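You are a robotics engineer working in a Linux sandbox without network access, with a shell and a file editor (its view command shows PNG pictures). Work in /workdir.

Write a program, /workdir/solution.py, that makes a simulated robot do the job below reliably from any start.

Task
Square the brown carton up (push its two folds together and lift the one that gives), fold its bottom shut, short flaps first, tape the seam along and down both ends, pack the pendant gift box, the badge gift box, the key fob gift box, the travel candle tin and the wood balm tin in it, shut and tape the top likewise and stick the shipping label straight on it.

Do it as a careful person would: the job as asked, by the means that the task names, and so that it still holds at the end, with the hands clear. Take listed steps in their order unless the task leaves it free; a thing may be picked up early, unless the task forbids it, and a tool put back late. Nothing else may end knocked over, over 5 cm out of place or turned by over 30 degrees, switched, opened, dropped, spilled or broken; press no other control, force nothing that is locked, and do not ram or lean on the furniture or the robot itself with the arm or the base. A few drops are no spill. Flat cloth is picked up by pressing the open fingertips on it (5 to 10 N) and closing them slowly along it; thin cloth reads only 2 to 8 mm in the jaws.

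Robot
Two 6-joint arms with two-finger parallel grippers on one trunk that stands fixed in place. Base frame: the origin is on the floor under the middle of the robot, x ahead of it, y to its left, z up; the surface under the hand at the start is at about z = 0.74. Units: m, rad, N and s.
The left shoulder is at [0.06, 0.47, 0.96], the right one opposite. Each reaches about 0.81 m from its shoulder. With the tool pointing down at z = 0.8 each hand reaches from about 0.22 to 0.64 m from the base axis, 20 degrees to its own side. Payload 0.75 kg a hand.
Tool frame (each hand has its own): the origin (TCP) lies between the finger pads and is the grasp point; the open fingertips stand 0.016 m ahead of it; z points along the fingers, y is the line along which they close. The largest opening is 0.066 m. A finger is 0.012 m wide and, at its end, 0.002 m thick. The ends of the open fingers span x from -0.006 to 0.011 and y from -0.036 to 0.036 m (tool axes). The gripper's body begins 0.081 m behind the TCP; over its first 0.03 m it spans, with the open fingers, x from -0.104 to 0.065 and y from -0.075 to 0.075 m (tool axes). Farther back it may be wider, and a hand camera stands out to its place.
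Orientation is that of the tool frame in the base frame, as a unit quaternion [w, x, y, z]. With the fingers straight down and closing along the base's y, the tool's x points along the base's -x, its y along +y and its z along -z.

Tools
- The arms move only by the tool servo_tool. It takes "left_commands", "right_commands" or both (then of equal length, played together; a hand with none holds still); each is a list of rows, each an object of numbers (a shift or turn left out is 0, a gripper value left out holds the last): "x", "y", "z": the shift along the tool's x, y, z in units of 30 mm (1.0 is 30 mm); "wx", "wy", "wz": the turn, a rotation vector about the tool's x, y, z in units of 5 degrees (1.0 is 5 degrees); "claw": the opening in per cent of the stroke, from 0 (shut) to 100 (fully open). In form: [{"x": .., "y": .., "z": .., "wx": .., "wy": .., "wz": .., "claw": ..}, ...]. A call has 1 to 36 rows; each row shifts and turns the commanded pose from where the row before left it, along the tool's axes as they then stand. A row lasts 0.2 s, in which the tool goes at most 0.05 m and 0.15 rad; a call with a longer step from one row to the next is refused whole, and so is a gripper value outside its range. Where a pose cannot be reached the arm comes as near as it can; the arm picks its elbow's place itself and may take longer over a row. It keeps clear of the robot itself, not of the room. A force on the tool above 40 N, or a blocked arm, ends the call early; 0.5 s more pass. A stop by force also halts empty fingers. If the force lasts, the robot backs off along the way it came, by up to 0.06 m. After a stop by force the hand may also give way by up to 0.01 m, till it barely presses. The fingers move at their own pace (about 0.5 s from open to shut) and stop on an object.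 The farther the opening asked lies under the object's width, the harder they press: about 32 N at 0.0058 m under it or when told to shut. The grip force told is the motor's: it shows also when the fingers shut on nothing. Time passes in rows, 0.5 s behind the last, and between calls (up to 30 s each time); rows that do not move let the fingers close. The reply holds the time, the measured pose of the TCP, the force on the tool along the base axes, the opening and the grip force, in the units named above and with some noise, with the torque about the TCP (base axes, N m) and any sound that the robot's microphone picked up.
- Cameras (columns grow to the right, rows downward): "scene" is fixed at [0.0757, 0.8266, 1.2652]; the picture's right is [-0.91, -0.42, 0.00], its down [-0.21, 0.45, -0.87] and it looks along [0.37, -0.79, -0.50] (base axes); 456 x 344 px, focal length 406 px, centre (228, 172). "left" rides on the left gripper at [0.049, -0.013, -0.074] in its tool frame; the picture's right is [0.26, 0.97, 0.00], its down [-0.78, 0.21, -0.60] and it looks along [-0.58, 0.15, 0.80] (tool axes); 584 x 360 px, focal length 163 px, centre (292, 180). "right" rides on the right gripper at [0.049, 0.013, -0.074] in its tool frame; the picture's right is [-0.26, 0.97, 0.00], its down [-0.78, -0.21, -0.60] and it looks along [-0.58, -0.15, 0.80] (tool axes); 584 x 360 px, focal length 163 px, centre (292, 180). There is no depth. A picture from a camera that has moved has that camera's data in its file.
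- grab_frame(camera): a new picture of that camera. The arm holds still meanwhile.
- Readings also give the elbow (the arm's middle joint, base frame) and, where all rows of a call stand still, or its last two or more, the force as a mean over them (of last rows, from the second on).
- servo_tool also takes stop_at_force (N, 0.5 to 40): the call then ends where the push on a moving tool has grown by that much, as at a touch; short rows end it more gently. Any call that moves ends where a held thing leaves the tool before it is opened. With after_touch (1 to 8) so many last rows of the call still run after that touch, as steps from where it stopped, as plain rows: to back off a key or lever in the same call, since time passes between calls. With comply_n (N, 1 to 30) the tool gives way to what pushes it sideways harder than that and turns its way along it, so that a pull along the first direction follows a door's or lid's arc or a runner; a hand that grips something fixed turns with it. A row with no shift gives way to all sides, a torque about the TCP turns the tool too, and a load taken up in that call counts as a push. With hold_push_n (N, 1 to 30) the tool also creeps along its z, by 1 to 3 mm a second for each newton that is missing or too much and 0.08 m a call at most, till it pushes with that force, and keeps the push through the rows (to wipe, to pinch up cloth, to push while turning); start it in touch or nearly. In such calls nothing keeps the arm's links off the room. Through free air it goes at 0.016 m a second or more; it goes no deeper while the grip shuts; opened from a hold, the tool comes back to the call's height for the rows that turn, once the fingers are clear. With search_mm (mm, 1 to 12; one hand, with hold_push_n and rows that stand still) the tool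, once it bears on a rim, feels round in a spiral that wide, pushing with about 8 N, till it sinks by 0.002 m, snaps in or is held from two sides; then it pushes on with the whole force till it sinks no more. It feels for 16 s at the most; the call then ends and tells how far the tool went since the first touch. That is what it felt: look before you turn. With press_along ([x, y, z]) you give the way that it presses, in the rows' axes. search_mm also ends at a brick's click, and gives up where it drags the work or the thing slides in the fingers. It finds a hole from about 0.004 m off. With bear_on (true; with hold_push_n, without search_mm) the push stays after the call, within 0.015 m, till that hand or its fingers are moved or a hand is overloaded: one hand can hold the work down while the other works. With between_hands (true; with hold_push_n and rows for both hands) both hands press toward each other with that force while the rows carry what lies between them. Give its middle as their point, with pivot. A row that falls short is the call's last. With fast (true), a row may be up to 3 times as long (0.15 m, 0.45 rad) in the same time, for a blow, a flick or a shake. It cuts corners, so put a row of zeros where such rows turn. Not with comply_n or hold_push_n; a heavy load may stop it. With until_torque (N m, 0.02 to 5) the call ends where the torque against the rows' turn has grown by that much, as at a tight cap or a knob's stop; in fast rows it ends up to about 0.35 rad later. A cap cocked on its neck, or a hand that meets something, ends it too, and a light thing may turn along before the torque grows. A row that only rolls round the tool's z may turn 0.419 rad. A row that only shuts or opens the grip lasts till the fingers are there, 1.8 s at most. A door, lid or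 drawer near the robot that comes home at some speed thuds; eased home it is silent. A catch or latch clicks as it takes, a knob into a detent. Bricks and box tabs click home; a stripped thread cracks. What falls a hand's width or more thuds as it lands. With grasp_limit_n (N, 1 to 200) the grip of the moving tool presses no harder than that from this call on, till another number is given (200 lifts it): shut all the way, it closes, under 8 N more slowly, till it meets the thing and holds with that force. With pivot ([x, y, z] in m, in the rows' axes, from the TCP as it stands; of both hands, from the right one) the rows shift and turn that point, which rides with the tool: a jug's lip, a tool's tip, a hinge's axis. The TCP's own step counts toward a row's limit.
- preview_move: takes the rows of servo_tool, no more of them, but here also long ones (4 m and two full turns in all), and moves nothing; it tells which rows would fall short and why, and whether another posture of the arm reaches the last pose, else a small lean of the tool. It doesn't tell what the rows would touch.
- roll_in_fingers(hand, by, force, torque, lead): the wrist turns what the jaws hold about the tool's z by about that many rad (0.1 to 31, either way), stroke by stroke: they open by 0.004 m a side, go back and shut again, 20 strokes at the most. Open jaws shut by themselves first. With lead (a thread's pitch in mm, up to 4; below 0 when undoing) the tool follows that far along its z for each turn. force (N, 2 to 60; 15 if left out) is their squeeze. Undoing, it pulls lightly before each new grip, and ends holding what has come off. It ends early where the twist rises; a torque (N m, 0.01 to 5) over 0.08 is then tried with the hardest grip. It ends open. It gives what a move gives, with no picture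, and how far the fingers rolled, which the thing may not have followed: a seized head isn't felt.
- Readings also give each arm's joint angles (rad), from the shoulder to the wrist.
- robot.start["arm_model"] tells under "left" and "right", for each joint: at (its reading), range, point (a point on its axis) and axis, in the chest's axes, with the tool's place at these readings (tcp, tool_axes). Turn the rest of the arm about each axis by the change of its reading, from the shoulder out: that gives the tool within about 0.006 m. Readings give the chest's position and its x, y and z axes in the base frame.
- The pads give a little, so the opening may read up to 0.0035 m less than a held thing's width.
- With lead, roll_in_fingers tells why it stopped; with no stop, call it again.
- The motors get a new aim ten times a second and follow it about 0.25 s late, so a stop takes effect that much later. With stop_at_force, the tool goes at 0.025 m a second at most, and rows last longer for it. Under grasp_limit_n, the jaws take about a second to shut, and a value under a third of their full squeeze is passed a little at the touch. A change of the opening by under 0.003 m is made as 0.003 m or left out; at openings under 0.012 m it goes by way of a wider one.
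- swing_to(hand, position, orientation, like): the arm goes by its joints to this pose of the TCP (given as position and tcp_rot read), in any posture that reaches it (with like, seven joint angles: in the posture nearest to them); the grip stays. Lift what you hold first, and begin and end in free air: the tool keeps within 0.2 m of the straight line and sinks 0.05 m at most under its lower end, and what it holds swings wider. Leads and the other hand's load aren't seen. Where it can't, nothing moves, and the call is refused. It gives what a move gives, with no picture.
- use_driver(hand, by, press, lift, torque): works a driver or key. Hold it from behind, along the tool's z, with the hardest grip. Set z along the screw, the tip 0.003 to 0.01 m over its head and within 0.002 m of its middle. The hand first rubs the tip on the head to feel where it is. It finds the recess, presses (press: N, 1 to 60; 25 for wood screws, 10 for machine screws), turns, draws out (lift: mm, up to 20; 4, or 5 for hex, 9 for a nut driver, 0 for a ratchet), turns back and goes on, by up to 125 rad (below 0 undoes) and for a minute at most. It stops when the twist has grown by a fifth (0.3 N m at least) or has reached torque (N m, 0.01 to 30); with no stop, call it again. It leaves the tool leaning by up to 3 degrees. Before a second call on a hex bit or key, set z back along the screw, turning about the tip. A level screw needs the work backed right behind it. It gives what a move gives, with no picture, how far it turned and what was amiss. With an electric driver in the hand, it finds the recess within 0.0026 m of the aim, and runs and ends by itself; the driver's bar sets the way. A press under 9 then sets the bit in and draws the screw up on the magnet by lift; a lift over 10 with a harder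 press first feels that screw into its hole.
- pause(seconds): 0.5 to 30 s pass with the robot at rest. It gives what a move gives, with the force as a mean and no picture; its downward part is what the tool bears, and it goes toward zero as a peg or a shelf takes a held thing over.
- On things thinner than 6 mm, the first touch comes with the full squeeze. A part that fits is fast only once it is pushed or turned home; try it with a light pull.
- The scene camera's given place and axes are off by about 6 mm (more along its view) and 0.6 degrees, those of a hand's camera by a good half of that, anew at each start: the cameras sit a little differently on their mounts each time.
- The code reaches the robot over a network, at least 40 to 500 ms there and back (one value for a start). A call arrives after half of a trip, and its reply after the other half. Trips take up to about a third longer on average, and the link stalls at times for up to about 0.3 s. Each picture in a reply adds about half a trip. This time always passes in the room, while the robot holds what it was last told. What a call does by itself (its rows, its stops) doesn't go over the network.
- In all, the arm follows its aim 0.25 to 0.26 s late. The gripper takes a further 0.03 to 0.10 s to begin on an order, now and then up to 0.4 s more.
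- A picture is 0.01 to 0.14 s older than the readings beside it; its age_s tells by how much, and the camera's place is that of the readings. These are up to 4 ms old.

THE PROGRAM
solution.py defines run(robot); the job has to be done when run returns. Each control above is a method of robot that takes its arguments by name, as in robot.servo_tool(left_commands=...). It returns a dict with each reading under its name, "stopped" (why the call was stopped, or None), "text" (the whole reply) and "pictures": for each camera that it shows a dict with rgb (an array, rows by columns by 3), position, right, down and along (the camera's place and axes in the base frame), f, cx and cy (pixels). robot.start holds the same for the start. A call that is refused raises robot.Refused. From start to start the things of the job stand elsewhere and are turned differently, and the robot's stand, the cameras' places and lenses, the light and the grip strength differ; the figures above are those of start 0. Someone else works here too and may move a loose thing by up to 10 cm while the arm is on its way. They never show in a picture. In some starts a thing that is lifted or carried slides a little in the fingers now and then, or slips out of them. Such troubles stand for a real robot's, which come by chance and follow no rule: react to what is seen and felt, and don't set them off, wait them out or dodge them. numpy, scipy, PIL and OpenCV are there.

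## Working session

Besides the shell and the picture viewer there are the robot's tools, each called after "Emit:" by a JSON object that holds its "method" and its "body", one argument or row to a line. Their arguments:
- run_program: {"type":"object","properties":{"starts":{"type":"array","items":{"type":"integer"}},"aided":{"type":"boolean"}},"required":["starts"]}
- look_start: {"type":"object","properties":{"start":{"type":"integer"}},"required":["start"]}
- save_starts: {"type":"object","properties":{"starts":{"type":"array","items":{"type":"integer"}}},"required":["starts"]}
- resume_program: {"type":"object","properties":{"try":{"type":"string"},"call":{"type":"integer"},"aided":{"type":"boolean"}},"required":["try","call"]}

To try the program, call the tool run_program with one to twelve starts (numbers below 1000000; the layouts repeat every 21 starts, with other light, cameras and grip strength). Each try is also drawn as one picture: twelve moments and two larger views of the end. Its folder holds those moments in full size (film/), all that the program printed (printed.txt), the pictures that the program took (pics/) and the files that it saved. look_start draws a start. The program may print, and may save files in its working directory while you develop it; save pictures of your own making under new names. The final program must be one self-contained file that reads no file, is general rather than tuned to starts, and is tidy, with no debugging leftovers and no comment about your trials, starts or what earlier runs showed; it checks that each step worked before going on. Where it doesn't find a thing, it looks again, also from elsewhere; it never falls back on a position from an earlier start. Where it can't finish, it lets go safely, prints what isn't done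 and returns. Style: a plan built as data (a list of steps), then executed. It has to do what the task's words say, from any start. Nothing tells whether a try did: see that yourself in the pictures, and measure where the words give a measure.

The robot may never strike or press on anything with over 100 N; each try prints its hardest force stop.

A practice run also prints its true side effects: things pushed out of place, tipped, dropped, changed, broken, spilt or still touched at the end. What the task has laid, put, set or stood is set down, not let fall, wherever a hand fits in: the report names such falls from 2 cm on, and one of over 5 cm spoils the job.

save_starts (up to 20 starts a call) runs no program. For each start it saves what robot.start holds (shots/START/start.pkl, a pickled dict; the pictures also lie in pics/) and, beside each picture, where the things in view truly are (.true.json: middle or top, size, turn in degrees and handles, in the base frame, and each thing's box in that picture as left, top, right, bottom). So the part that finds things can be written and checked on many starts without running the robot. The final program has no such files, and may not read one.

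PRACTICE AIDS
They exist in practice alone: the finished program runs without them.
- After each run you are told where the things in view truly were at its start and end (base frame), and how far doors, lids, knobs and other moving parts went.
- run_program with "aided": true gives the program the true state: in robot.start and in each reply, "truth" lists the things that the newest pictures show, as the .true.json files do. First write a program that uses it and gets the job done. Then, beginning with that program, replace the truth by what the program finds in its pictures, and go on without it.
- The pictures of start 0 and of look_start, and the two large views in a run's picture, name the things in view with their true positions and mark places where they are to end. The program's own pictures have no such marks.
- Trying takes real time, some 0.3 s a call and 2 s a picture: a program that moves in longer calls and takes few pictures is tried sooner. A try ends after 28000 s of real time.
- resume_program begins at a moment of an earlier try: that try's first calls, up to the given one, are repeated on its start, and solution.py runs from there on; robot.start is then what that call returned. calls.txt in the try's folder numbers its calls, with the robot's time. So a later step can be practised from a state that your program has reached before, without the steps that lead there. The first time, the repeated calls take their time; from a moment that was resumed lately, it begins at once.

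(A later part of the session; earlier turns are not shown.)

```bash
cd /workdir; cat w/src/1_* w/src/2_* w/src/3_*
```

```text
"""Set a flat carton up, pack five things in it, tape it shut and label it.

The job is the list PLAN at the end of this file. Lengths are in m, forces in N, poses are
4 x 4 matrices in the base frame, and angles are in degrees except for joint angles.
"""
from contextlib import suppress
from dataclasses import dataclass, field, replace
from functools import partial
from itertools import product

import cv2
import numpy as np
from numpy.linalg import inv, norm
from scipy.spatial.transform import Rotation

X, Y, Z = np.eye(3)
HANDS = ("left", "right")
SIDE = {"left": 1, "right": -1}
TABLE = 0.74


class Trouble(Exception):
    """A step did not come out as it should."""


class Blocked(Trouble):
    """A move was stopped on its way."""


# ---------------------------------------------------------------- geometry

def vec(*values):
    return np.array(values, float)


def unit(v):
    return v / norm(v)


def sin(angle):
    return np.sin(np.radians(angle))


def cos(angle):
    return np.cos(np.radians(angle))


def wrap(angle, period=360):
    return (angle + period / 2) % period - period / 2


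def heading(v):
    return np.degrees(np.arctan2(v[1], v[0]))


def shift(*p):
    T = np.eye(4)
    T[:3, 3] = p if len(p) == 3 else p[0]
    return T


def spin(w):
    """The turn by a rotation vector (rad)."""
    T = np.eye(4)
    T[:3, :3] = cv2.Rodrigues(np.asarray(w, float))[0]
    return T


def turn(axis, angle):
    return spin(axis * np.radians(angle))


def turn_about(point, axis, angle):
    return shift(point) @ turn(axis, angle) @ shift(-point)


def axes(x, y, z):
    T = np.eye(4)
    T[:3, :3] = np.column_stack([x, y, z])
    return T


def pointing(z, x):
    """Axes with this z, and with their x as near as can be to this x."""
    z = unit(z)
    x = unit(x - z * (x @ z))
    return axes(x, np.cross(z, x), z)


def place(T):
    return T[:3, 3].copy()


def attitude(T):
    return shift(-place(T)) @ T


def apply(T, points):
    return points @ T[:3, :3].T + T[:3, 3]


def along(T, v):
    return T[:3, :3] @ v


def rotvec(T):
    return Rotation.from_matrix(T[:3, :3]).as_rotvec()


def nudge(x):
    """The pose made of a shift and a rotation vector."""
    return shift(x[:3]) @ spin(x[3:6])


def slide(T, x):
    """T shifted on the table by x[0] and x[1] and turned by x[2] about its own middle."""
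    return shift(x[0], x[1], 0) @ turn_about(place(T), Z, x[2]) @ T


def blend(A, B, t):
    return shift((1 - t) * place(A) + t * place(B)) @ attitude(A) @ spin(t * rotvec(inv(A) @ B))


def apart(A, B):
    """Distance (m) and angle (rad) between two poses."""
    return norm(place(A) - place(B)), norm(rotvec(inv(A) @ B))


DOWN = axes(-X, Y, -Z)


# ---------------------------------------------------------------- kinematics

SHOULDER = {"left": vec(0.06, 0.47, 0.96), "right": vec(0.06, -0.47, 0.96)}
JOINT_SIGN = {"left": vec(-1, 1, 1, -1, 1, -1), "right": np.ones(6)}
JOINT_LOW = vec(-3.054, -1.815, 0.035, -3.054, -1.833, -3.054)
JOINT_HIGH = vec(3.054, 1.222, 3.107, 3.054, 2.199, 3.054)
UPPER_ARM, FOREARM, HAND = vec(0.06, 0, 0.3), 0.3, 0.2
FLANGE = axes(-Z, Y, X)


def chain(hand, q):
    """The tool's pose, and a point on each joint's axis with that axis."""
    T, points, lines = shift(SHOULDER[hand]), [], []
    links = (0 * X, UPPER_ARM, X * FOREARM, 0 * X, 0 * X, X * HAND)
    angles = q * JOINT_SIGN[hand] - vec(0, 0, np.pi / 2, 0, 0, 0)
    for axis, angle, link, sign in zip((Z, Y, Y, X, Y, X), angles, links, JOINT_SIGN[hand]):
        points.append(T[:3, 3])
        lines.append(along(T, axis) * sign)
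        T = T @ spin(axis * angle) @ shift(link)
    return T @ FLANGE, np.array(points), np.array(lines)


def forward(hand, q):
    return chain(hand, q)[0]


def inverse(hand, T, near):
    """The joint angles for a tool pose, with the wrist bent the same way as in `near`."""
    wrist = apply(T, -Z * HAND) - SHOULDER[hand]
    upper, lean = norm(UPPER_ARM), np.arctan2(UPPER_ARM[0], UPPER_ARM[2])
    bend = np.arccos(np.clip((wrist @ wrist - upper**2 - FOREARM**2) / (2 * upper * FOREARM), -1, 0.97))
    dip = np.arctan2(-wrist[2], norm(wrist[:2]))
    pitch = dip - np.arctan2(FOREARM * np.sin(bend), upper + FOREARM * np.cos(bend))
    yaw = np.arctan2(wrist[1], wrist[0])
    M = inv(spin(Z * yaw) @ spin(Y * (pitch + bend))) @ T @ inv(FLANGE)
    s = 1 if near[4] > 0 else -1
    return JOINT_SIGN[hand] * vec(
        yaw, pitch + np.pi / 2 - lean, bend + lean, np.arctan2(s * M[1, 0], -s * M[2, 0]),
        s * np.arccos(np.clip(M[0, 0], -1, 1)), np.arctan2(s * M[0, 1], s * M[0, 2]))


def torques(hand, q, point, force):
    """The joint torques that a force at a point of the tool frame makes."""
    T, points, lines = chain(hand, q)
    return np.cross(lines, apply(T, point) - points) @ force


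# ---------------------------------------------------------------- vision

def ramp(a, low, high):
    return np.clip((a - low) / (high - low), 0, 1)


def hue(middle, width, low, high):
    return lambda u, v, b: ramp(np.hypot(u, v), low, high) * ramp(-abs(wrap(heading((u, v)) - middle)), -width - 10, -width)


# How much a pixel looks like each material, from u = log(red / green), v = log(green / blue)
# and its brightness, all taken against the table's colour.
COLOURS = {
    "card": lambda u, v, b: ramp(0.62 * u + 0.78 * v, 0.09, 0.19) * ramp(v - 0.55 * u, -0.02, 0.04),
    "dark": lambda u, v, b: ramp(-b, -0.62, -0.3),
    "slate": lambda u, v, b: ramp(-v, 0.06, 0.13) * ramp(-b, -0.85, -0.6),
    "white": lambda u, v, b: ramp(-v, 0.03, 0.08) * ramp(b, 0.7, 1.1),
    "red": lambda u, v, b: ramp(u - abs(v), 0.15, 0.4),
    "orange": hue(58, 14, 0.3, 0.5),
    "yellow": hue(86, 10, 0.2, 0.7),
    "green": hue(130, 28, 0.08, 0.3),
    "teal": hue(190, 15, 0.15, 0.5),
    "purple": hue(290, 14, 0.2, 0.5),
    "pink": hue(328, 16, 0.12, 0.32),
}


class View:
    """A picture with its camera's pose (x right, y down, z along the view)."""

    def __init__(self, picture, white=None):
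        self.rgb = picture["rgb"]
        self.height, self.width = self.rgb.shape[:2]
        self.told = shift(picture["position"]) @ axes(picture["right"], picture["down"], picture["along"])
        self.pose = self.told
        self.focal = picture["f"]
        self.centre = vec(picture["cx"], picture["cy"]) - 0.5
        logs = np.log(cv2.GaussianBlur(self.rgb.astype(np.float32), (0, 0), 0.7) + 6)
        self.white = self.table_colour(logs) if white is None else white
        logs -= self.white
        self.u, self.v = logs[..., 0] - logs[..., 1], logs[..., 1] - logs[..., 2]
        self.bright = np.exp(logs.max(2))
        self.maps = {}

    def table_colour(self, logs):
        spots = self.on_plane(self.pixels(), TABLE)
        logs = logs[(abs(spots[..., 0] - 0.465) < 0.195) & (abs(spots[..., 1]) < 0.45)]
        logs = logs[logs.mean(1) > np.log(70)]
        logs = logs[logs.sum(1) >= np.percentile(logs.sum(1), 55)]
        hues = logs[:, :2] - logs[:, 1:]
        mode = np.median(hues, 0)
        for _ in range(5):
            near = norm(hues - mode, axis=1) < 0.05
            mode = hues[near].mean(0)
        return np.median(logs[near], 0)

    def pixels(self):
        return np.dstack(np.meshgrid(np.arange(self.width), np.arange(self.height))).astype(float)

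    def on_plane(self, pixels, z):
        rays = np.concatenate([(pixels - self.centre) / self.focal, np.ones(pixels.shape[:-1] + (1,))], -1)
        rays = rays @ self.pose[:3, :3].T
        return place(self.pose) + rays * ((z - self.pose[2, 3]) / np.minimum(rays[..., 2:], -1e-6))

    def local(self, points):
        return (points - self.pose[:3, 3]) @ self.pose[:3, :3]

    def pixel(self, local):
        return self.centre + self.focal * local[..., :2] / np.maximum(local[..., 2:], 1e-3)

    def colour(self, name):
        """A map from 0 to 1; not a number where the robot hides the view."""
        if name not in self.maps:
            likeness = COLOURS[name](self.u, self.v, self.bright)
            if name not in ("dark", "slate", "white", "red"):
                likeness = np.where(self.bright < 0.385, np.nan, likeness)
            self.maps[name] = likeness.astype(np.float32)
        return self.maps[name]


def sample(image, pixels):
    pixels = np.clip(pixels, -9, 9999).astype(np.float32)
    return cv2.remap(image, pixels, None, cv2.INTER_LINEAR, borderMode=cv2.BORDER_CONSTANT, borderValue=np.nan)


CUBE_EDGES = [(i, i | bit) for i in range(8) for bit in (1, 2, 4) if not i & bit]


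def block(xs, ys, zs):
    return np.array([[x, y, z] for x in xs for y in ys for z in zs], float)


def box(xs, ys, zs):
    return block(xs, ys, zs), CUBE_EDGES


def prism(outline, zs):
    corners, n = np.array([(x, y, z) for z in zs for x, y in outline]), len(outline)
    rims = [(k + i, k + (i + 1) % n) for k in range(0, len(corners), n) for i in range(n)]
    return corners, rims + [(i, i + n) for i in range(len(corners) - n)]


def drum(x, y, radius, zs):
    return prism([(x + radius * cos(a), y + radius * sin(a)) for a in range(0, 360, 12)], zs)


class Shape:
    """Convex parts of one colour, with points spread along their edges."""

    def __init__(self, colour, parts, step=0.006):
        self.colour = colour
        self.corners = np.vstack([corners for corners, _ in parts])
        spots, first = [], 0
        for number, (corners, edges) in enumerate(parts):
            for i, j in edges:
                n = max(1, int(norm(corners[i] - corners[j]) / step))
                spots += [(first + i, first + j, number, (k + 0.5) / n) for k in range(n)]
            first += len(corners)
        spots = np.array(spots)
        self.i, self.j, self.part = spots[:, :3].astype(int).T
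        self.t = spots[:, 3:]
        self.owner = np.concatenate([[n] * len(corners) for n, (corners, _) in enumerate(parts)])

    def points(self, corners, which=slice(None)):
        return corners[self.i[which]] * (1 - self.t[which]) + corners[self.j[which]] * self.t[which]

    def draw(self, view, corners):
        mask, points = np.zeros((view.height, view.width), np.uint8), self.points(corners)
        for n in range(self.owner[-1] + 1):
            part = np.vstack([points[self.part == n], corners[self.owner == n]])
            part = part[part[:, 2] > 0.015]
            if len(part) > 2:
                cv2.fillConvexPoly(mask, cv2.convexHull(np.round(view.pixel(part) * 8).astype(np.int32)), 1, shift=3)
        return mask.astype(np.float32)


@dataclass
class Sighting:
    """A shape in a view; corners(x) gives its corners in the camera's frame for the unknowns x."""
    view: View
    shape: Shape
    corners: callable

    def match(self, x, reach):
        """Look for the colour's edge within `reach` pixels of each point of the outline."""
        view, shape, corners = self.view, self.shape, self.corners(x)
        points = shape.points(corners)
        pixels = view.pixel(points)
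        run = view.pixel(points + (corners[shape.j] - corners[shape.i]) * 1e-3) - pixels
        normals = np.c_[run[:, 1], -run[:, 0]] / (norm(run, axis=1)[:, None] + 1e-12)
        sides = sample(shape.draw(view, corners), np.stack([pixels + 1.6 * normals, pixels - 1.6 * normals], 1))
        which = np.where((points[:, 2] > 0.03) & (abs(sides[:, 0] - sides[:, 1]) > 0.6))[0]
        self.which, self.normals, self.edge, self.visible = which, normals[which], pixels[which], 0
        if not len(which):
            return
        normals = normals[which] * np.sign(sides[which, 1] - sides[which, 0])[:, None]
        steps = np.arange(-reach - 4, reach + 5)
        profile = sample(view.colour(shape.colour), pixels[which, None] + normals[:, None] * steps[:, None])
        windows = np.lib.stride_tricks.sliding_window_view(profile, 9, 1)
        drop = np.nan_to_num(windows @ vec(1, 1, 1, 1, 0, -1, -1, -1, -1) / 4, nan=-1)
        best, rows = (drop - 0.25 * abs(steps[4:-4]) / reach).argmax(1), np.arange(len(which))
        w, found = windows[rows, best], drop[rows, best] > 0.45
        fine = (w[:, 1:8].sum(1) - 3.5 * (w[:, 0] + w[:, 8])) / np.maximum(w[:, 0] - w[:, 8], 0.3)
        self.which, self.normals = which[found], normals[found]
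        self.edge = (pixels[which] + normals * (best - reach + fine)[:, None])[found]
        self.visible = int((~np.isnan(windows[:, reach]).any(1)).sum())

    def misses(self, x):
        pixels = self.view.pixel(self.shape.points(self.corners(x), self.which))
        return ((pixels - self.edge) * self.normals).sum(1)


@dataclass
class Fit:
    x: np.ndarray
    spread: np.ndarray
    hits: int
    share: float


def fit(sightings, spread, reaches=(24, 24, 16, 10, 6, 4, 4), x=None):
    """The unknowns that lay the outlines on the pictures' edges; each is 0 give or take its spread."""
    spread = np.asarray(spread, float)
    x = np.zeros(len(spread)) if x is None else x

    def misses(x):
        return np.concatenate([s.misses(x) for s in sightings])

    for reach in reaches:
        for s in sightings:
            s.match(x, reach)
        r, width = misses(x), max(reach / 4, 1.2)
        slopes = np.column_stack([(misses(x + 1e-3 * step) - r) / 1e-3 for step in np.diag(spread)])
        for _ in range(3):
            weighted = slopes.T / (2 * width * (1 + (r / width) ** 2)) ** 2
            normal = weighted @ slopes + np.eye(len(x))
            x = x - spread * np.linalg.solve(normal, weighted @ r + x / spread)
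            r = misses(x)
    hits = int((abs(r) < 2).sum())
    return Fit(x, spread * np.sqrt(np.diag(inv(normal))), hits, hits / max(sum(s.visible for s in sightings), 1))


def fit_world(views, shapes, pose, spread, **options):
    """As fit, for rigid shapes that have the pose(x) in the base frame."""
    return fit([Sighting(v, shape, lambda x, v=v, shape=shape: v.local(apply(pose(x), shape.corners)))
                for v in views for shape in shapes], spread, **options)


def spot(views, shapes, height, yaws):
    """A rough pose for shapes that lie on the table: where they cover the most of their colours."""
    cell = 0.005
    xs, ys = np.arange(0.15, 0.8, cell), np.arange(-0.6, 0.6, cell)
    scores = np.zeros((len(yaws), len(xs), len(ys)), np.float32)
    for shape in shapes:
        ground = np.dstack([*np.meshgrid(xs, ys, indexing="ij"), np.full(scores.shape[1:], TABLE + height + shape.corners[:, 2].mean())])
        votes = np.zeros(scores.shape[1:], np.float32)
        for view in views:
            local = view.local(ground)
            votes += np.nan_to_num(sample(view.colour(shape.colour), view.pixel(local)) - 0.25) * (local[..., 2] > 0.05)
        for score, yaw in zip(scores, yaws):
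            corners, patch = apply(turn(Z, yaw), shape.corners)[:, 1::-1] / cell + 50, np.zeros((101, 101), np.float32)
            for n in range(shape.owner[-1] + 1):
                cv2.fillConvexPoly(patch, cv2.convexHull(np.round(corners[shape.owner == n]).astype(np.int32)), 1)
            score += cv2.filter2D(votes, -1, patch / patch.sum(), borderType=cv2.BORDER_CONSTANT)
    k, i, j = np.unravel_index(scores.argmax(), scores.shape)
    return shift(xs[i], ys[j], TABLE + height) @ turn(Z, yaws[k])

# ---------------------------------------------------------------- the things

# The carton's frame lies in its middle: x along the seam, y across it, z from bottom to top.
LENGTH, WIDTH, HEIGHT, BOARD, FLAP = 0.22, 0.15, 0.101, 0.0035, 0.075
LYING = axes(Y, Z, X)
LONG, SHORT = (0, 2), (1, 3)


@dataclass
class Carton:
    pose: np.ndarray
    squared: float = 2
    flaps: dict = field(default_factory=dict)

    def boards(self):
        """Corners of the walls and flaps; flaps maps (end, wall) to the angle it is folded in by."""
        rise = WIDTH * vec(-cos(self.squared), sin(self.squared), 0)
        ring = [vec(-LENGTH / 2, -WIDTH / 2, 0), vec(LENGTH / 2, -WIDTH / 2, 0)]
        ring += [ring[1] + rise, ring[0] + rise]
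        boards = []
        for wall in range(4):
            a, b = ring[wall], ring[(wall + 1) % 4]
            half, short = norm(b - a) / 2, wall % 2
            T = self.pose @ shift((a + b) / 2) @ turn(Z, heading(b - a))
            thick = (-BOARD / 2, BOARD / 2) if short else (-BOARD + 0.0005, 0.0005)
            hinge, inset = (0.0475, 0.004) if short else (0.051, 0.0035)
            boards.append(apply(T, block((-half, half), thick, (-HEIGHT / 2, HEIGHT / 2))))
            for end in (-1, 1):
                F = T @ shift(0, sum(thick) / 2, end * hinge) @ turn(X, -end * self.flaps.get((end, wall), 0))
                boards.append(apply(F, block((inset - half, half - inset), (-BOARD / 2, BOARD / 2), (0, end * FLAP))))
        return boards

    def corners(self):
        return np.vstack(self.boards())

    def deck(self):
        """Level axes in the carton's middle, with y along the seam and to the robot's left."""
        return shift(apply(self.pose, -X * WIDTH / 2 * cos(self.squared))) @ turn(Z, heading(self.pose[:3, 0]) - 90)

    def upper_end(self):
        return 1 if self.pose[2, 2] > 0 else -1

    def long_flaps(self):
        return np.array([self.flaps.get((self.upper_end(), wall), 0) for wall in LONG])

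    def folded(self, walls, angle):
        """The carton with the upper flaps of these walls at this angle."""
        return replace(self, flaps={**self.flaps, **{(self.upper_end(), wall): angle for wall in walls}})


CARTON = Shape("card", [(board, CUBE_EDGES) for board in Carton(np.eye(4)).boards()])
FLAT_MIDDLE = shift(-WIDTH / 2, -WIDTH / 2 - 0.003, 0)
FLAT = Shape("card", [(board, CUBE_EDGES) for board in Carton(LYING @ inv(FLAT_MIDDLE)).boards()])
FLAT_YAWS = range(-75, 76, 3)


def flat_carton(on_table):
    """The flat carton with the middle of its outline at this pose."""
    return Carton(on_table @ LYING @ inv(FLAT_MIDDLE))


@dataclass
class Thing:
    """Something that lies on the table; its frame is `height` above it."""
    name: str
    shapes: list
    height: float
    yaws: range
    width: float = 0
    symmetry: int = 360

    def outline(self, pose):
        return np.vstack([shape.points(apply(pose, shape.corners)) for shape in self.shapes])

    def match(self, view, pose):
        """How well the thing fits the picture near this pose, from 0 to 1, and where it fits best."""
        result = fit_world([view], self.shapes, lambda x: slide(pose, x), (0.02, 0.02, 10), reaches=(12, 12, 8, 6, 4, 4))
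        return result.share * (result.hits >= 12), slide(pose, result.x)

    def shows(self, view, pose):
        """Whether the thing's colour fills its outline at this pose."""
        shape = self.shapes[0]
        mask = shape.draw(view, view.local(apply(pose, shape.corners)))
        print('   shows %.2f' % ((COLOURS[shape.colour](view.u, view.v, view.bright) * mask).sum() / (mask.sum() + 1)), end='')
        return (COLOURS[shape.colour](view.u, view.v, view.bright) * mask).sum() > 0.25 * mask.sum()

    def find(self, view, expected=None):
        """The thing's pose, or None if it is not in sight."""
        share, pose = (0, None) if expected is None else self.match(view, expected)
        if share < 0.7:
            rough = spot([view], self.shapes, self.height, self.yaws)
            share, pose = max([(share, pose)] + [self.match(view, slide(rough, (0, 0, yaw))) for yaw in (0, 25, -25, 90)],
                              key=lambda pair: pair[0])
        return pose if share > 0.55 else None


def gift_box(name, colour, *size):
    parts = [box(*[(-side / 2, side / 2) for side in size])]
    return Thing(name, [Shape(colour, parts, 0.004)], size[2] / 2, range(-90, 90, 10), size[1], 90 if size[0] == size[1] else 180)


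def tin(name, colour, radius, height):
    """A tin is known by the coloured disc on its lid."""
    return Thing(name, [Shape(colour, [drum(0, 0, radius - 0.0027, (height / 2,))], 0.004)], height / 2, range(1), 2 * radius, 20)


PENDANT = gift_box("pendant gift box", "teal", 0.06, 0.045, 0.026)
BADGE = gift_box("badge gift box", "yellow", 0.052, 0.052, 0.032)
KEY_FOB = gift_box("key fob gift box", "purple", 0.075, 0.046, 0.022)
CANDLE = tin("travel candle tin", "pink", 0.025, 0.038)
BALM = tin("wood balm tin", "green", 0.0225, 0.024)

# The tape gun's frame lies in the middle of its handle: x toward the roller, y toward the roll.
HANDLE = prism([(a * y, a * z) for a in (1, -1) for y, z in ((0.01, -0.012), (0.01, 0.012), (0.006, 0.016), (-0.006, 0.016))],
               (-0.058, 0.07))
HUB = vec(0.129, 0.026, 0)
HANDLE_AND_HUB = Shape("red", [(np.roll(HANDLE[0], 1, 1), HANDLE[1]), drum(*HUB[:2], 0.0365, (0.0245,))], 0.003)
TAPE_ROLL = Shape("orange", [drum(*HUB[:2], 0.053, (-0.024, 0.024))])
GUN = Thing("red tape gun", [HANDLE_AND_HUB, TAPE_ROLL], 0.029, range(-180, 180, 6))
ROLLER, ROLLER_RADIUS = vec(0.2335, -0.032, 0), 0.013
GUN_WEIGHT, GUN_BALANCE = 4.5, vec(0.115, 0.015, 0)

# The label's frame lies in its middle, with y from its free end toward the back of the feeder.
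LABEL_HALF = vec(0.038, 0.057)
PAPER = Shape("white", [prism(LABEL_HALF * vec((1, 1), (-1, 1), (-1, -1), (1, -1)), (0,))], 0.004)
FEEDER = Shape("slate", [box((-0.058, 0.058), (-0.023, 0.083), (-0.073, -0.002))], 0.012)
LABEL = Thing("shipping label", [PAPER, FEEDER], 0.075, range(-170, -9, 10))
THINGS = (PENDANT, BADGE, KEY_FOB, CANDLE, BALM, GUN, LABEL)


def fingertip(side):
    tip = block((-0.002, 0.0083), side * vec(0.0334, 0.0337), (0.0158,))
    root = block((-0.0073, 0.0143), side * vec(0.0336, 0.047), (-0.014,))
    return np.vstack([tip, root]), [(0, 1), (0, 2), (1, 3), (2, 3), (0, 4), (1, 5), (2, 6), (3, 7)]


OPEN_FINGERS = Shape("dark", [fingertip(1), fingertip(-1)], step=0.002)
```

```bash
cd /workdir; cat w/src/4_* w/src/5_* w/src/6_*
```

```text
# ---------------------------------------------------------------- calibration

@dataclass
class Calibration:
    """What the joint readings and the cameras' told poses are off by."""
    offset: dict = field(default_factory=lambda: {hand: np.zeros(6) for hand in HANDS})
    mount: dict = field(default_factory=lambda: {name: np.eye(4) for name in HANDS + ("scene",)})

    SPREAD = 2 * ([0.03, 0.01, 0.01, 0.07, 0.03, 0.07] + [0.004] * 3 + [0.005] * 3) + [0.008] * 3 + [0.01] * 3

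    @classmethod
    def of(cls, x):
        return cls({"left": x[:6], "right": x[12:18]},
                   {"left": nudge(x[6:12]), "right": nudge(x[18:24]), "scene": nudge(x[24:30])})

    def tool(self, view):
        return forward(view.camera, view.joints + self.offset[view.camera])

    def in_tool(self, view):
        return view.in_tool @ self.mount[view.camera]

    def pose(self, view):
        if view.camera == "scene":
            return view.told @ self.mount["scene"]
        return self.tool(view) @ self.in_tool(view)


def calibrate(views):
    """Fit the arms' and cameras' errors to pictures of the flat carton and the open fingers."""
    rough, cache = spot(views, [FLAT], 0, FLAT_YAWS), {}

    def state(x):
        if x.tobytes() not in cache:
            cache.clear()
            cache[x.tobytes()] = Calibration.of(x), apply(slide(rough, x[30:]), FLAT.corners)
        return cache[x.tobytes()]

    def carton_in(view):
        return Sighting(view, FLAT, lambda x: apply(inv(state(x)[0].pose(view)), state(x)[1]))

    def fingers_in(view):
        return Sighting(view, OPEN_FINGERS, lambda x: apply(inv(state(x)[0].in_tool(view)), OPEN_FINGERS.corners))

    sightings = [carton_in(v) for v in views] + [fingers_in(v) for v in views if v.camera != "scene"]
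    result = fit(sightings, Calibration.SPREAD + [0.03, 0.03, 6], reaches=(40, 40, 30, 20, 12, 8, 5, 4, 4))
    if result.share < 0.75:
        raise Trouble("the pictures of the flat carton do not agree")
    return Calibration.of(result.x), flat_carton(slide(rough, result.x[30:]))


# ---------------------------------------------------------------- motion

STIFFNESS = vec(75, 250, 220, 75, 150, 13)            # N m / rad
FRICTION = vec(1.8, 13.0, 8.0, 4.0, 4.0, 3.8) / 1000  # rad that a joint trails its command
SAG = vec(0, 0.045, 0.016, 0.113, 0.13, 0)            # rad / m of the hand's lever
TIP = vec(0.003, 0, 0.016)
FINGER = 0.033


@dataclass
class Goal:
    """A true pose of the tool, and the force that it is to push with at a point of the tool."""
    pose: np.ndarray
    push: np.ndarray = field(default_factory=lambda: np.zeros(3))
    at: np.ndarray = field(default_factory=TIP.copy)

    def moved(self, T):
        return replace(self, pose=T @ self.pose, push=along(T, self.push))

    def toward(self, other, t):
        pose = blend(self.pose @ shift(other.at), other.pose @ shift(other.at), t) @ shift(-other.at)
        return Goal(pose, (1 - t) * self.push + t * other.push, other.at)


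def tip(point, way, push=0 * Z, at=TIP):
    """The goal that brings the fingertips (or the tool's point `at`) to a point."""
    return Goal(shift(point) @ attitude(way) @ shift(-at), np.array(push, float), at)


class Arm:
    """Turns true joint angles into commands that allow for offsets, friction, sag and loads."""

    def __init__(self, hand, read):
        self.hand = hand
        self.offset = np.zeros(6)
        self.weight, self.weight_at = 0, np.zeros(3)
        self.anchor(read)

    def anchor(self, q):
        self.q = self.strained = q
        self.goal = Goal(forward(self.hand, q))
        self.sent = forward(self.hand, q - self.offset)
        self.slack, self.trim = np.zeros(6), np.zeros(6)

    def solve(self, pose, near=None):
        q = inverse(self.hand, pose, self.q if near is None else near)
        read = q - self.offset
        if apart(forward(self.hand, q), pose)[0] > 0.004 or (read < JOINT_LOW).any() or (read > JOINT_HIGH).any():
            raise Trouble(f"the {self.hand} arm cannot reach {place(pose).round(2)}")
        return q

    def command(self, q, goal):
        load = torques(self.hand, q, goal.at, goal.push) + torques(self.hand, q, self.weight_at, Z * self.weight)
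        strained = q + self.trim + load / STIFFNESS
        self.slack = np.clip(self.slack + (strained - self.strained) / 0.0015, -1, 1)
        self.q, self.goal, self.strained = q, goal, strained
        lift = SAG * torques(self.hand, q, -Z * 0.12, Z)
        return forward(self.hand, strained - self.offset + self.slack * FRICTION + lift)

    def row(self, pose):
        step, self.sent = inv(self.sent) @ pose, pose
        values = np.r_[place(step) / 0.03, np.degrees(rotvec(step)) / 5]
        return dict(zip(("x", "y", "z", "wx", "wy", "wz"), values.tolist()))


class Rig:
    """The robot's arms, cameras and microphone."""

    def __init__(self, robot):
        self.robot, self.reading, self.sounds = robot, robot.start, []
        self.calibration = Calibration()
        self.arms = {hand: Arm(hand, self.read(hand)) for hand in HANDS}
        self.whites = {name: View(picture).white for name, picture in robot.start["pictures"].items()}

    def call(self, tool, **arguments):
        reply = getattr(self.robot, tool)(**arguments)
        self.sounds += [line for line in reply["text"].splitlines() if line.startswith("heard")]
        if "left_position" in reply:
            self.reading = reply
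        return reply

    def heard(self, sound):
        """Whether this sound has come since it was last asked."""
        heard, self.sounds = any(sound in line for line in self.sounds), []
        return heard

    def read(self, hand):
        return np.delete(self.reading[hand + "_joint angles"], 2)

    def joints(self, hand):
        return self.read(hand) + self.arms[hand].offset

    def tool(self, hand):
        return forward(hand, self.joints(hand))

    def goal(self, hand):
        return self.arms[hand].goal

    def gap(self, hand):
        return self.reading[hand + "_finger_gap"]

    def adopt(self, calibration):
        self.calibration = calibration
        for hand, arm in self.arms.items():
            change, arm.offset = calibration.offset[hand] - arm.offset, calibration.offset[hand]
            arm.q, arm.strained = arm.q + change, arm.strained + change
            arm.goal = Goal(forward(hand, arm.q))

    def look(self, camera):
        view = View(self.call("grab_frame", camera=camera)["pictures"][camera], self.whites[camera])
        view.camera = camera
        if camera in HANDS:
            view.joints = self.read(camera)
            view.in_tool = inv(forward(camera, view.joints)) @ view.told
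        view.pose = self.calibration.pose(view)
        return view

    def send(self, tracks, claw, **options):
        """Send tracks as rows; returns why the robot stopped, if it did."""
        poses = {hand: [self.arms[hand].command(*step) for step in track] for hand, track in tracks.items()}
        rows = {hand: [] for hand in tracks}
        for step in zip(*poses.values()):
            ends = {hand: (self.arms[hand].sent, pose) for hand, pose in zip(poses, step)}
            parts = int(max(max(np.divide(apart(*pair), (0.045, 0.14))) for pair in ends.values())) + 1
            for hand, pair in ends.items():
                rows[hand] += [self.arms[hand].row(blend(*pair, (k + 1) / parts)) for k in range(parts)]
        for hand, opening in claw.items():
            if opening is not None:
                rows[hand][0]["claw"] = float(opening)
        for first in range(0, max(map(len, rows.values())), 36):
            commands = {hand + "_commands": rows[hand][first:first + 36] for hand in rows}
            reply = self.call("servo_tool", **commands, **options)
            if reply["stopped"] or "out of reach" in reply["text"]:
                return reply["stopped"] or "a pose is out of reach"

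    def play(self, tracks, claw=None, **options):
        """Play, for each hand, a list of (joint angles, goal); the lists are equally long.

        Joint friction alone can read as a force stop, so a move is taken up again after one.
        """
        claw = claw if isinstance(claw, dict) else dict.fromkeys(tracks, claw)
        for _ in range(5):
            idle = {hand: (arm.q, arm.goal) for hand, arm in self.arms.items()}
            why = self.send(tracks, claw, **options)
            if not why:
                return
            for hand in HANDS:
                self.swing(hand, self.joints(hand))
            distances = sum(norm([q - self.joints(hand) for q, _ in track], axis=1) for hand, track in tracks.items())
            tracks = {hand: tracks.get(hand, [idle[hand]] * len(distances))[distances.argmin():] for hand in HANDS}
        raise Blocked(why)

    def move(self, *stages, step=0.02, swivel=0.08, **options):
        """Go in straight lines through stages, each of them a goal for one hand or both."""
        tracks = {hand: [(self.arms[hand].q, self.goal(hand))] for hand in stages[0]}
        for stage in stages:
            n = int(max(max(np.divide(apart(tracks[h][-1][1].pose, stage[h].pose), (step, swivel))) for h in tracks)) + 1
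            for hand, track in tracks.items():
                q, start = track[-1]
                for k in range(n):
                    goal = start.toward(stage[hand], (k + 1) / n)
                    track.append((self.arms[hand].solve(goal.pose, q), goal))
        self.play({hand: track[1:] for hand, track in tracks.items()}, **options)

    def travel(self, *stages, step=0.035, swivel=0.12, **options):
        """Go through free air by the joints; a stage gives each hand a goal or joint angles."""
        tracks = {hand: [self.arms[hand].q] for hand in stages[0]}
        for stage in stages:
            ends, n = {}, 1
            for hand, track in tracks.items():
                end = stage[hand]
                ends[hand] = self.arms[hand].solve(end.pose, track[-1]) if isinstance(end, Goal) else np.array(end)
                poses = [forward(hand, q) for q in np.linspace(track[-1], ends[hand], 11)]
                n = max(n, 1 + int(10 * max(max(np.divide(apart(*p), (step, swivel))) for p in zip(poses, poses[1:]))))
            for hand, track in tracks.items():
                track += list(np.linspace(track[-1], ends[hand], n + 1)[1:])
        for hand in tracks:
            self.arms[hand].trim = np.zeros(6)
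        self.play({h: [(q, Goal(forward(h, q))) for q in track[1:]] for h, track in tracks.items()}, **options)

    def swing(self, hand, q):
        """A joint move by the robot itself: it can flip the wrist, and it sets the command anew."""
        arm = self.arms[hand]
        arm.anchor(q)
        arm.sent = arm.command(q, arm.goal)
        why = self.call("swing_to", hand=hand, position=place(arm.sent).tolist(),
                        orientation=np.roll(Rotation.from_matrix(arm.sent[:3, :3]).as_quat(), 1).tolist(),
                        like=np.insert(q - arm.offset, 2, 0).tolist())["stopped"]
        if why:
            arm.anchor(self.joints(hand))
            raise Blocked(why)

    def hold(self, *hands, **options):
        self.play({hand: [(self.arms[hand].q, self.goal(hand))] for hand in hands}, **options)

    def grip(self, hand, opening, limit=200):
        self.hold(hand, claw=opening, grasp_limit_n=limit)

    def miss(self, hand):
        """How far the point that the goal is about lies from where it should."""
        goal = self.goal(hand)
        return apply(self.tool(hand), goal.at) - apply(goal.pose, goal.at)

    def settle(self, *hands, within=0.0012):
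        """Take out what friction has left, in free air."""
        for _ in range(3):
            astray = [hand for hand in hands if norm(self.miss(hand)) > within]
            if not astray:
                return
            for hand in astray:
                self.arms[hand].trim += 0.7 * (self.arms[hand].q - self.joints(hand))
            self.hold(*astray)

    def nudge(self, step=0.02, claw=None, **shifts):
        """Shift hands from their goals, and end their push."""
        self.move({h: Goal(shift(d) @ self.goal(h).pose) for h, d in shifts.items()}, step=step, claw=claw)


# ---------------------------------------------------------------- setting the carton up

REST = (0.18, -0.26, 2.05, 0.0, 1.35, 0.18)
SURVEY = [(0.64, 0.0, 2.15, 0.9, 0.55, -0.2), (0.99, 0.45, 1.38, -0.3, 1.1, -2.0), (0.4, 0.5, 1.44, 0.75, 1.45, -0.4),
          (0.46, 0.6, 1.3, 0.84, 1.16, 1.65), (1.15, 0.5, 1.26, -0.37, 1.12, 1.2), (0.9, 0.45, 1.45, 0.05, 0.6, 1.2)]
LOOKOUTS = [REST, (0.3, 0.15, 1.4, 0.0, 1.5, 0.3), (0.7, 0.1, 1.5, 0.0, 1.45, -0.6), (-0.3, 0.0, 1.7, 0.0, 1.4, 0.6)]
FLAT_PLACE = shift(0.405, 0.02, TABLE)


class Job:
    """What is known about the work so far."""

    def __init__(self, robot):
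        self.rig = Rig(robot)
        self.carton = None
        self.places = {}
        self.gun_home = self.gun_in_tool = None
        self.put_back = {}


def both(goal_of):
    return {hand: goal_of(SIDE[hand]) for hand in HANDS}


def leaning(side, tilt):
    """The tool pointing down, with its wrist leant out to this side."""
    return turn(X, -side * tilt) @ DOWN


def tilted(way, azimuth, tilt):
    """The attitude nearest to `way` whose wrist is leant from upright toward this azimuth."""
    z = -vec(sin(tilt) * cos(azimuth), sin(tilt) * sin(azimuth), cos(tilt))
    axis = np.cross(way[:3, 2], z)
    return spin(axis / max(norm(axis), 1e-9) * np.arctan2(norm(axis), way[:3, 2] @ z)) @ attitude(way)


def homeward(hand, pose, tilt):
    return tilted(pose, heading(SHOULDER[hand] - place(pose)), tilt)


def survey(job):
    rig = job.rig
    for hand in reversed(HANDS):
        rig.swing(hand, vec(*REST))
    for attempt in range(3):
        views = [rig.look("scene")]
        for hand in HANDS:
            for q in SURVEY:
                rig.travel({hand: q}, claw=100)
                views.append(rig.look(hand))
            rig.travel({hand: REST})
        try:
            calibration, job.carton = calibrate(views)
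            rig.adopt(calibration)
            return search(job, THINGS)
        except Trouble:
            if attempt == 2:
                raise


def watch(job, y=None):
    """Bring both hands to where their cameras see the carton from above and from both sides."""
    y = place(job.carton.pose)[1] if y is None else y
    job.rig.travel(both(lambda s: tip(vec(0.35, 0.6 * y + s * 0.21, 1.03), leaning(s, 20))), claw=100)


def match_carton(views, carton, squared, flaps):
    up = carton.upper_end()

    def guess(x):
        angles = {(up, wall): carton.flaps.get((up, wall), 0) + x[4 + wall] for wall in range(4)}
        return Carton(slide(carton.pose, x), carton.squared + x[3], {**carton.flaps, **angles})

    spread = np.r_[0.03, 0.03, 8, squared, flaps, flaps] + 1e-6
    result = fit([Sighting(v, CARTON, lambda x, v=v: v.local(guess(x).corners())) for v in views], spread)
    print(' m%.2f' % result.share, end='')
    return result.share * (result.hits > 60), guess(result.x)


def track(job, cameras=HANDS + ("scene",), guesses=None, squared=0, flaps=(0, 0)):
    """Bring the carton's place on the table up to date; returns the pictures that were taken for it.

    `squared` and `flaps` tell how unsure the angles of its walls and of its upper long and short flaps are.
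    """
    views, guesses = [job.rig.look(camera) for camera in cameras], guesses or [job.carton]
    best = (0, None)
    for x, y in sorted(product(np.linspace(-0.1, 0.1, 5), repeat=2), key=norm)[:21]:
        for guess in guesses:
            found = match_carton(views, replace(guess, pose=shift(x, y, 0) @ guess.pose), squared, flaps)
            best = max(best, found, key=lambda pair: pair[0])
            if best[0] > 0.9:
                break
        if best[0] > 0.75:
            job.carton = best[1]
            return views
    raise Trouble("the carton does not look as it should")


def search(job, things, hands=HANDS):
    """Look from one place after another, till it is known where each of these things lies."""
    rig = job.rig
    for lookout, hand in product(LOOKOUTS, hands):
        missing = [thing for thing in things if job.places.get(thing.name) is None]
        if missing:
            rig.travel({hand: lookout}, claw=100)
            view = rig.look(hand)
            rig.travel({hand: REST})
            job.places.update({thing.name: thing.find(view) for thing in missing})
    for thing in things:
        if job.places[thing.name] is None:
            raise Trouble(f"the {thing.name} is not to be found")


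def locate(job, thing, hands=HANDS):
    search(job, [thing], hands)
    return job.places[thing.name]


def approach(job, hand, thing, above):
    """Bring the hand to above(pose) of a thing that may have been moved; returns its pose."""
    for _ in range(6):
        pose = locate(job, thing, [hand])
        job.rig.travel({hand: above(pose)}, claw=100)
        found = job.places[thing.name] = thing.find(job.rig.look(hand), pose)
        if found is not None and apart(found, pose)[0] < 0.012:
            return found
    raise Trouble(f"the {thing.name} is not where it is expected")


def refind_flat(job):
    views = [job.rig.look(camera) for camera in HANDS + ("scene",)]
    for pose in (job.carton.pose @ FLAT_MIDDLE @ inv(LYING), spot(views, [FLAT], 0, FLAT_YAWS)):
        result = fit_world(views, [FLAT], lambda x: slide(pose, x), (0.03, 0.03, 8))
        if result.share > 0.75 and result.hits > 100:
            job.carton = flat_carton(slide(pose, result.x))
            return slide(pose, result.x)
    raise Trouble("the flat carton is lost from sight")


def drag(job, start, end, reach, height, force):
    """Press a fingertip of each hand on the carton, and drag it from one level frame to another."""
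    rig = job.rig

    def fingers(frame, lift, force=0):
        tips = {hand: frame @ shift(0, SIDE[hand] * reach, height + lift) @ DOWN for hand in HANDS}
        return {hand: tip(place(pose), homeward(hand, pose, 28), -Z * force) for hand, pose in tips.items()}

    rig.travel(fingers(start, 0.05), claw=0)
    rig.move(fingers(start, 0.015), fingers(start, 0), fingers(start, 0, force), step=0.008)
    rig.move(*[fingers(blend(start, end, t), 0, force) for t in np.linspace(0.1, 1, 10)], step=0.01, swivel=0.04)
    rig.move(fingers(end, 0), fingers(end, 0.04), step=0.015)
    job.carton = replace(job.carton, pose=end @ inv(start) @ job.carton.pose)


def straighten(job):
    """Bring the flat carton to the middle of the free room."""
    for _ in range(4):
        job.rig.travel(both(lambda s: tip(vec(0.38, 0.03 + s * 0.15, 0.93), leaning(s, 20))), claw=0)
        on_table = refind_flat(job)
        distance, angle = apart(on_table, FLAT_PLACE)
        if distance < 0.012 and angle < 0.05:
            return
        drag(job, on_table, FLAT_PLACE, 0.11, 0.009, 5)
    raise Trouble("the flat carton does not follow the fingers")


PAD = vec(TIP[0], -FINGER, TIP[2])
# The walls' angle, the squeeze, the left and the right tool's tilt, how far the carton has been
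# taken to the right, how far it is tipped up on the left, and how hard the left hand presses down.
SQUARING = [(2, 6, 32, 20, 0, 0, 8), (4, 10, 32, 20, 0, 0, 8), (7, 18, 32, 20, 0, 0, 8), (12, 14, 32, 20, 0, 0, 8),
            (20, 10, 32, 20, 0, 0, 8), (30, 6, 32, 20, 0, 0, 8), (40, 4, 32, 20, 0, 0, 6), (50, 3, 32, 22, 0, 0, 3),
            (56, 3, 32, 24, 0, 0, 0), (60, 3, 32, 25, 0, 2, 0), (64, 3, 32, 26, 0.05, 2, 0), (68, 3, 36, 28, 0.11, 2, 0),
            (80, 3, 44, 35, 0.11, 4, 0), (92, 3, 50, 42, 0.11, 10, 0), (105, 3, 56, 48, 0.11, 16, 0),
            (120, 3, 62, 54, 0.11, 21, 0), (137, 4, 68, 58, 0.11, 25, 0)]
EASING = [(120, 3, 62, 54, 0.11, 21, 0), (105, 2, 56, 48, 0.11, 14, 0), (95, 1, 48, 42, 0.11, 6, 0),
          (88, 0, 44, 38, 0.11, 1, 0)]


def square_up(job):
    """The left fingertips stop the left fold; a right finger pushes the right fold and lifts it.

    The walls are pushed well past square, since they spring back, and are let return gently.
    """
    straighten(job)
    rig, start = job.rig, job.carton
    fold = start.pose @ shift(-LENGTH / 2, -WIDTH / 2 - 0.003, 0) @ inv(LYING)

    def hands(angle, squeeze, left_tilt, right_tilt, drift, tipped, press, play=0, lift=0):
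        T = shift(0, -drift, lift) @ turn(X, tipped)
        left = apply(T, vec(0, LENGTH + 0.001 + play, 0))
        right = apply(T, vec(0, -WIDTH * cos(angle) - play, WIDTH * sin(angle) - 0.001))
        inward = unit(left - right)
        return {"left": tip(left, leaning(1, left_tilt), -squeeze * inward - Z * press).moved(fold),
                "right": tip(right, leaning(-1, right_tilt), squeeze * inward, PAD).moved(fold)}

    rig.travel(hands(2, 0, 32, 20, 0, 0, 0, 0.012, 0.1), claw={"left": 0, "right": 100})
    rig.move(hands(2, 0, 32, 20, 0, 0, 0, 0.012, 0.012))
    rig.settle(*HANDS)
    rig.move(hands(2, 0, 32, 20, 0, 0, 0, 0.006), hands(2, 0, 32, 20, 0, 0, 4), step=0.004)
    for part in (SQUARING[:12], SQUARING[12:], EASING[:2], EASING[2:]):
        rig.move(*[hands(*stage) for stage in part], step=0.007, swivel=0.05)
    rig.nudge(right=vec(0, -0.006, 0.015), step=0.003)
    rig.nudge(left=vec(0, 0.015, 0), right=vec(0, -0.02, 0.02), step=0.008)
    rig.nudge(left=vec(0, 0.03, 0.13), right=vec(0, -0.02, 0.05))
    pose = shift(along(fold, -0.11 * Y)) @ start.pose
    watch(job, place(pose)[1])
    track(job, guesses=[Carton(pose, angle) for angle in (86, 70, 50)], squared=8)
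    if job.carton.squared < 65:
        raise Trouble("the walls have sprung back")
```

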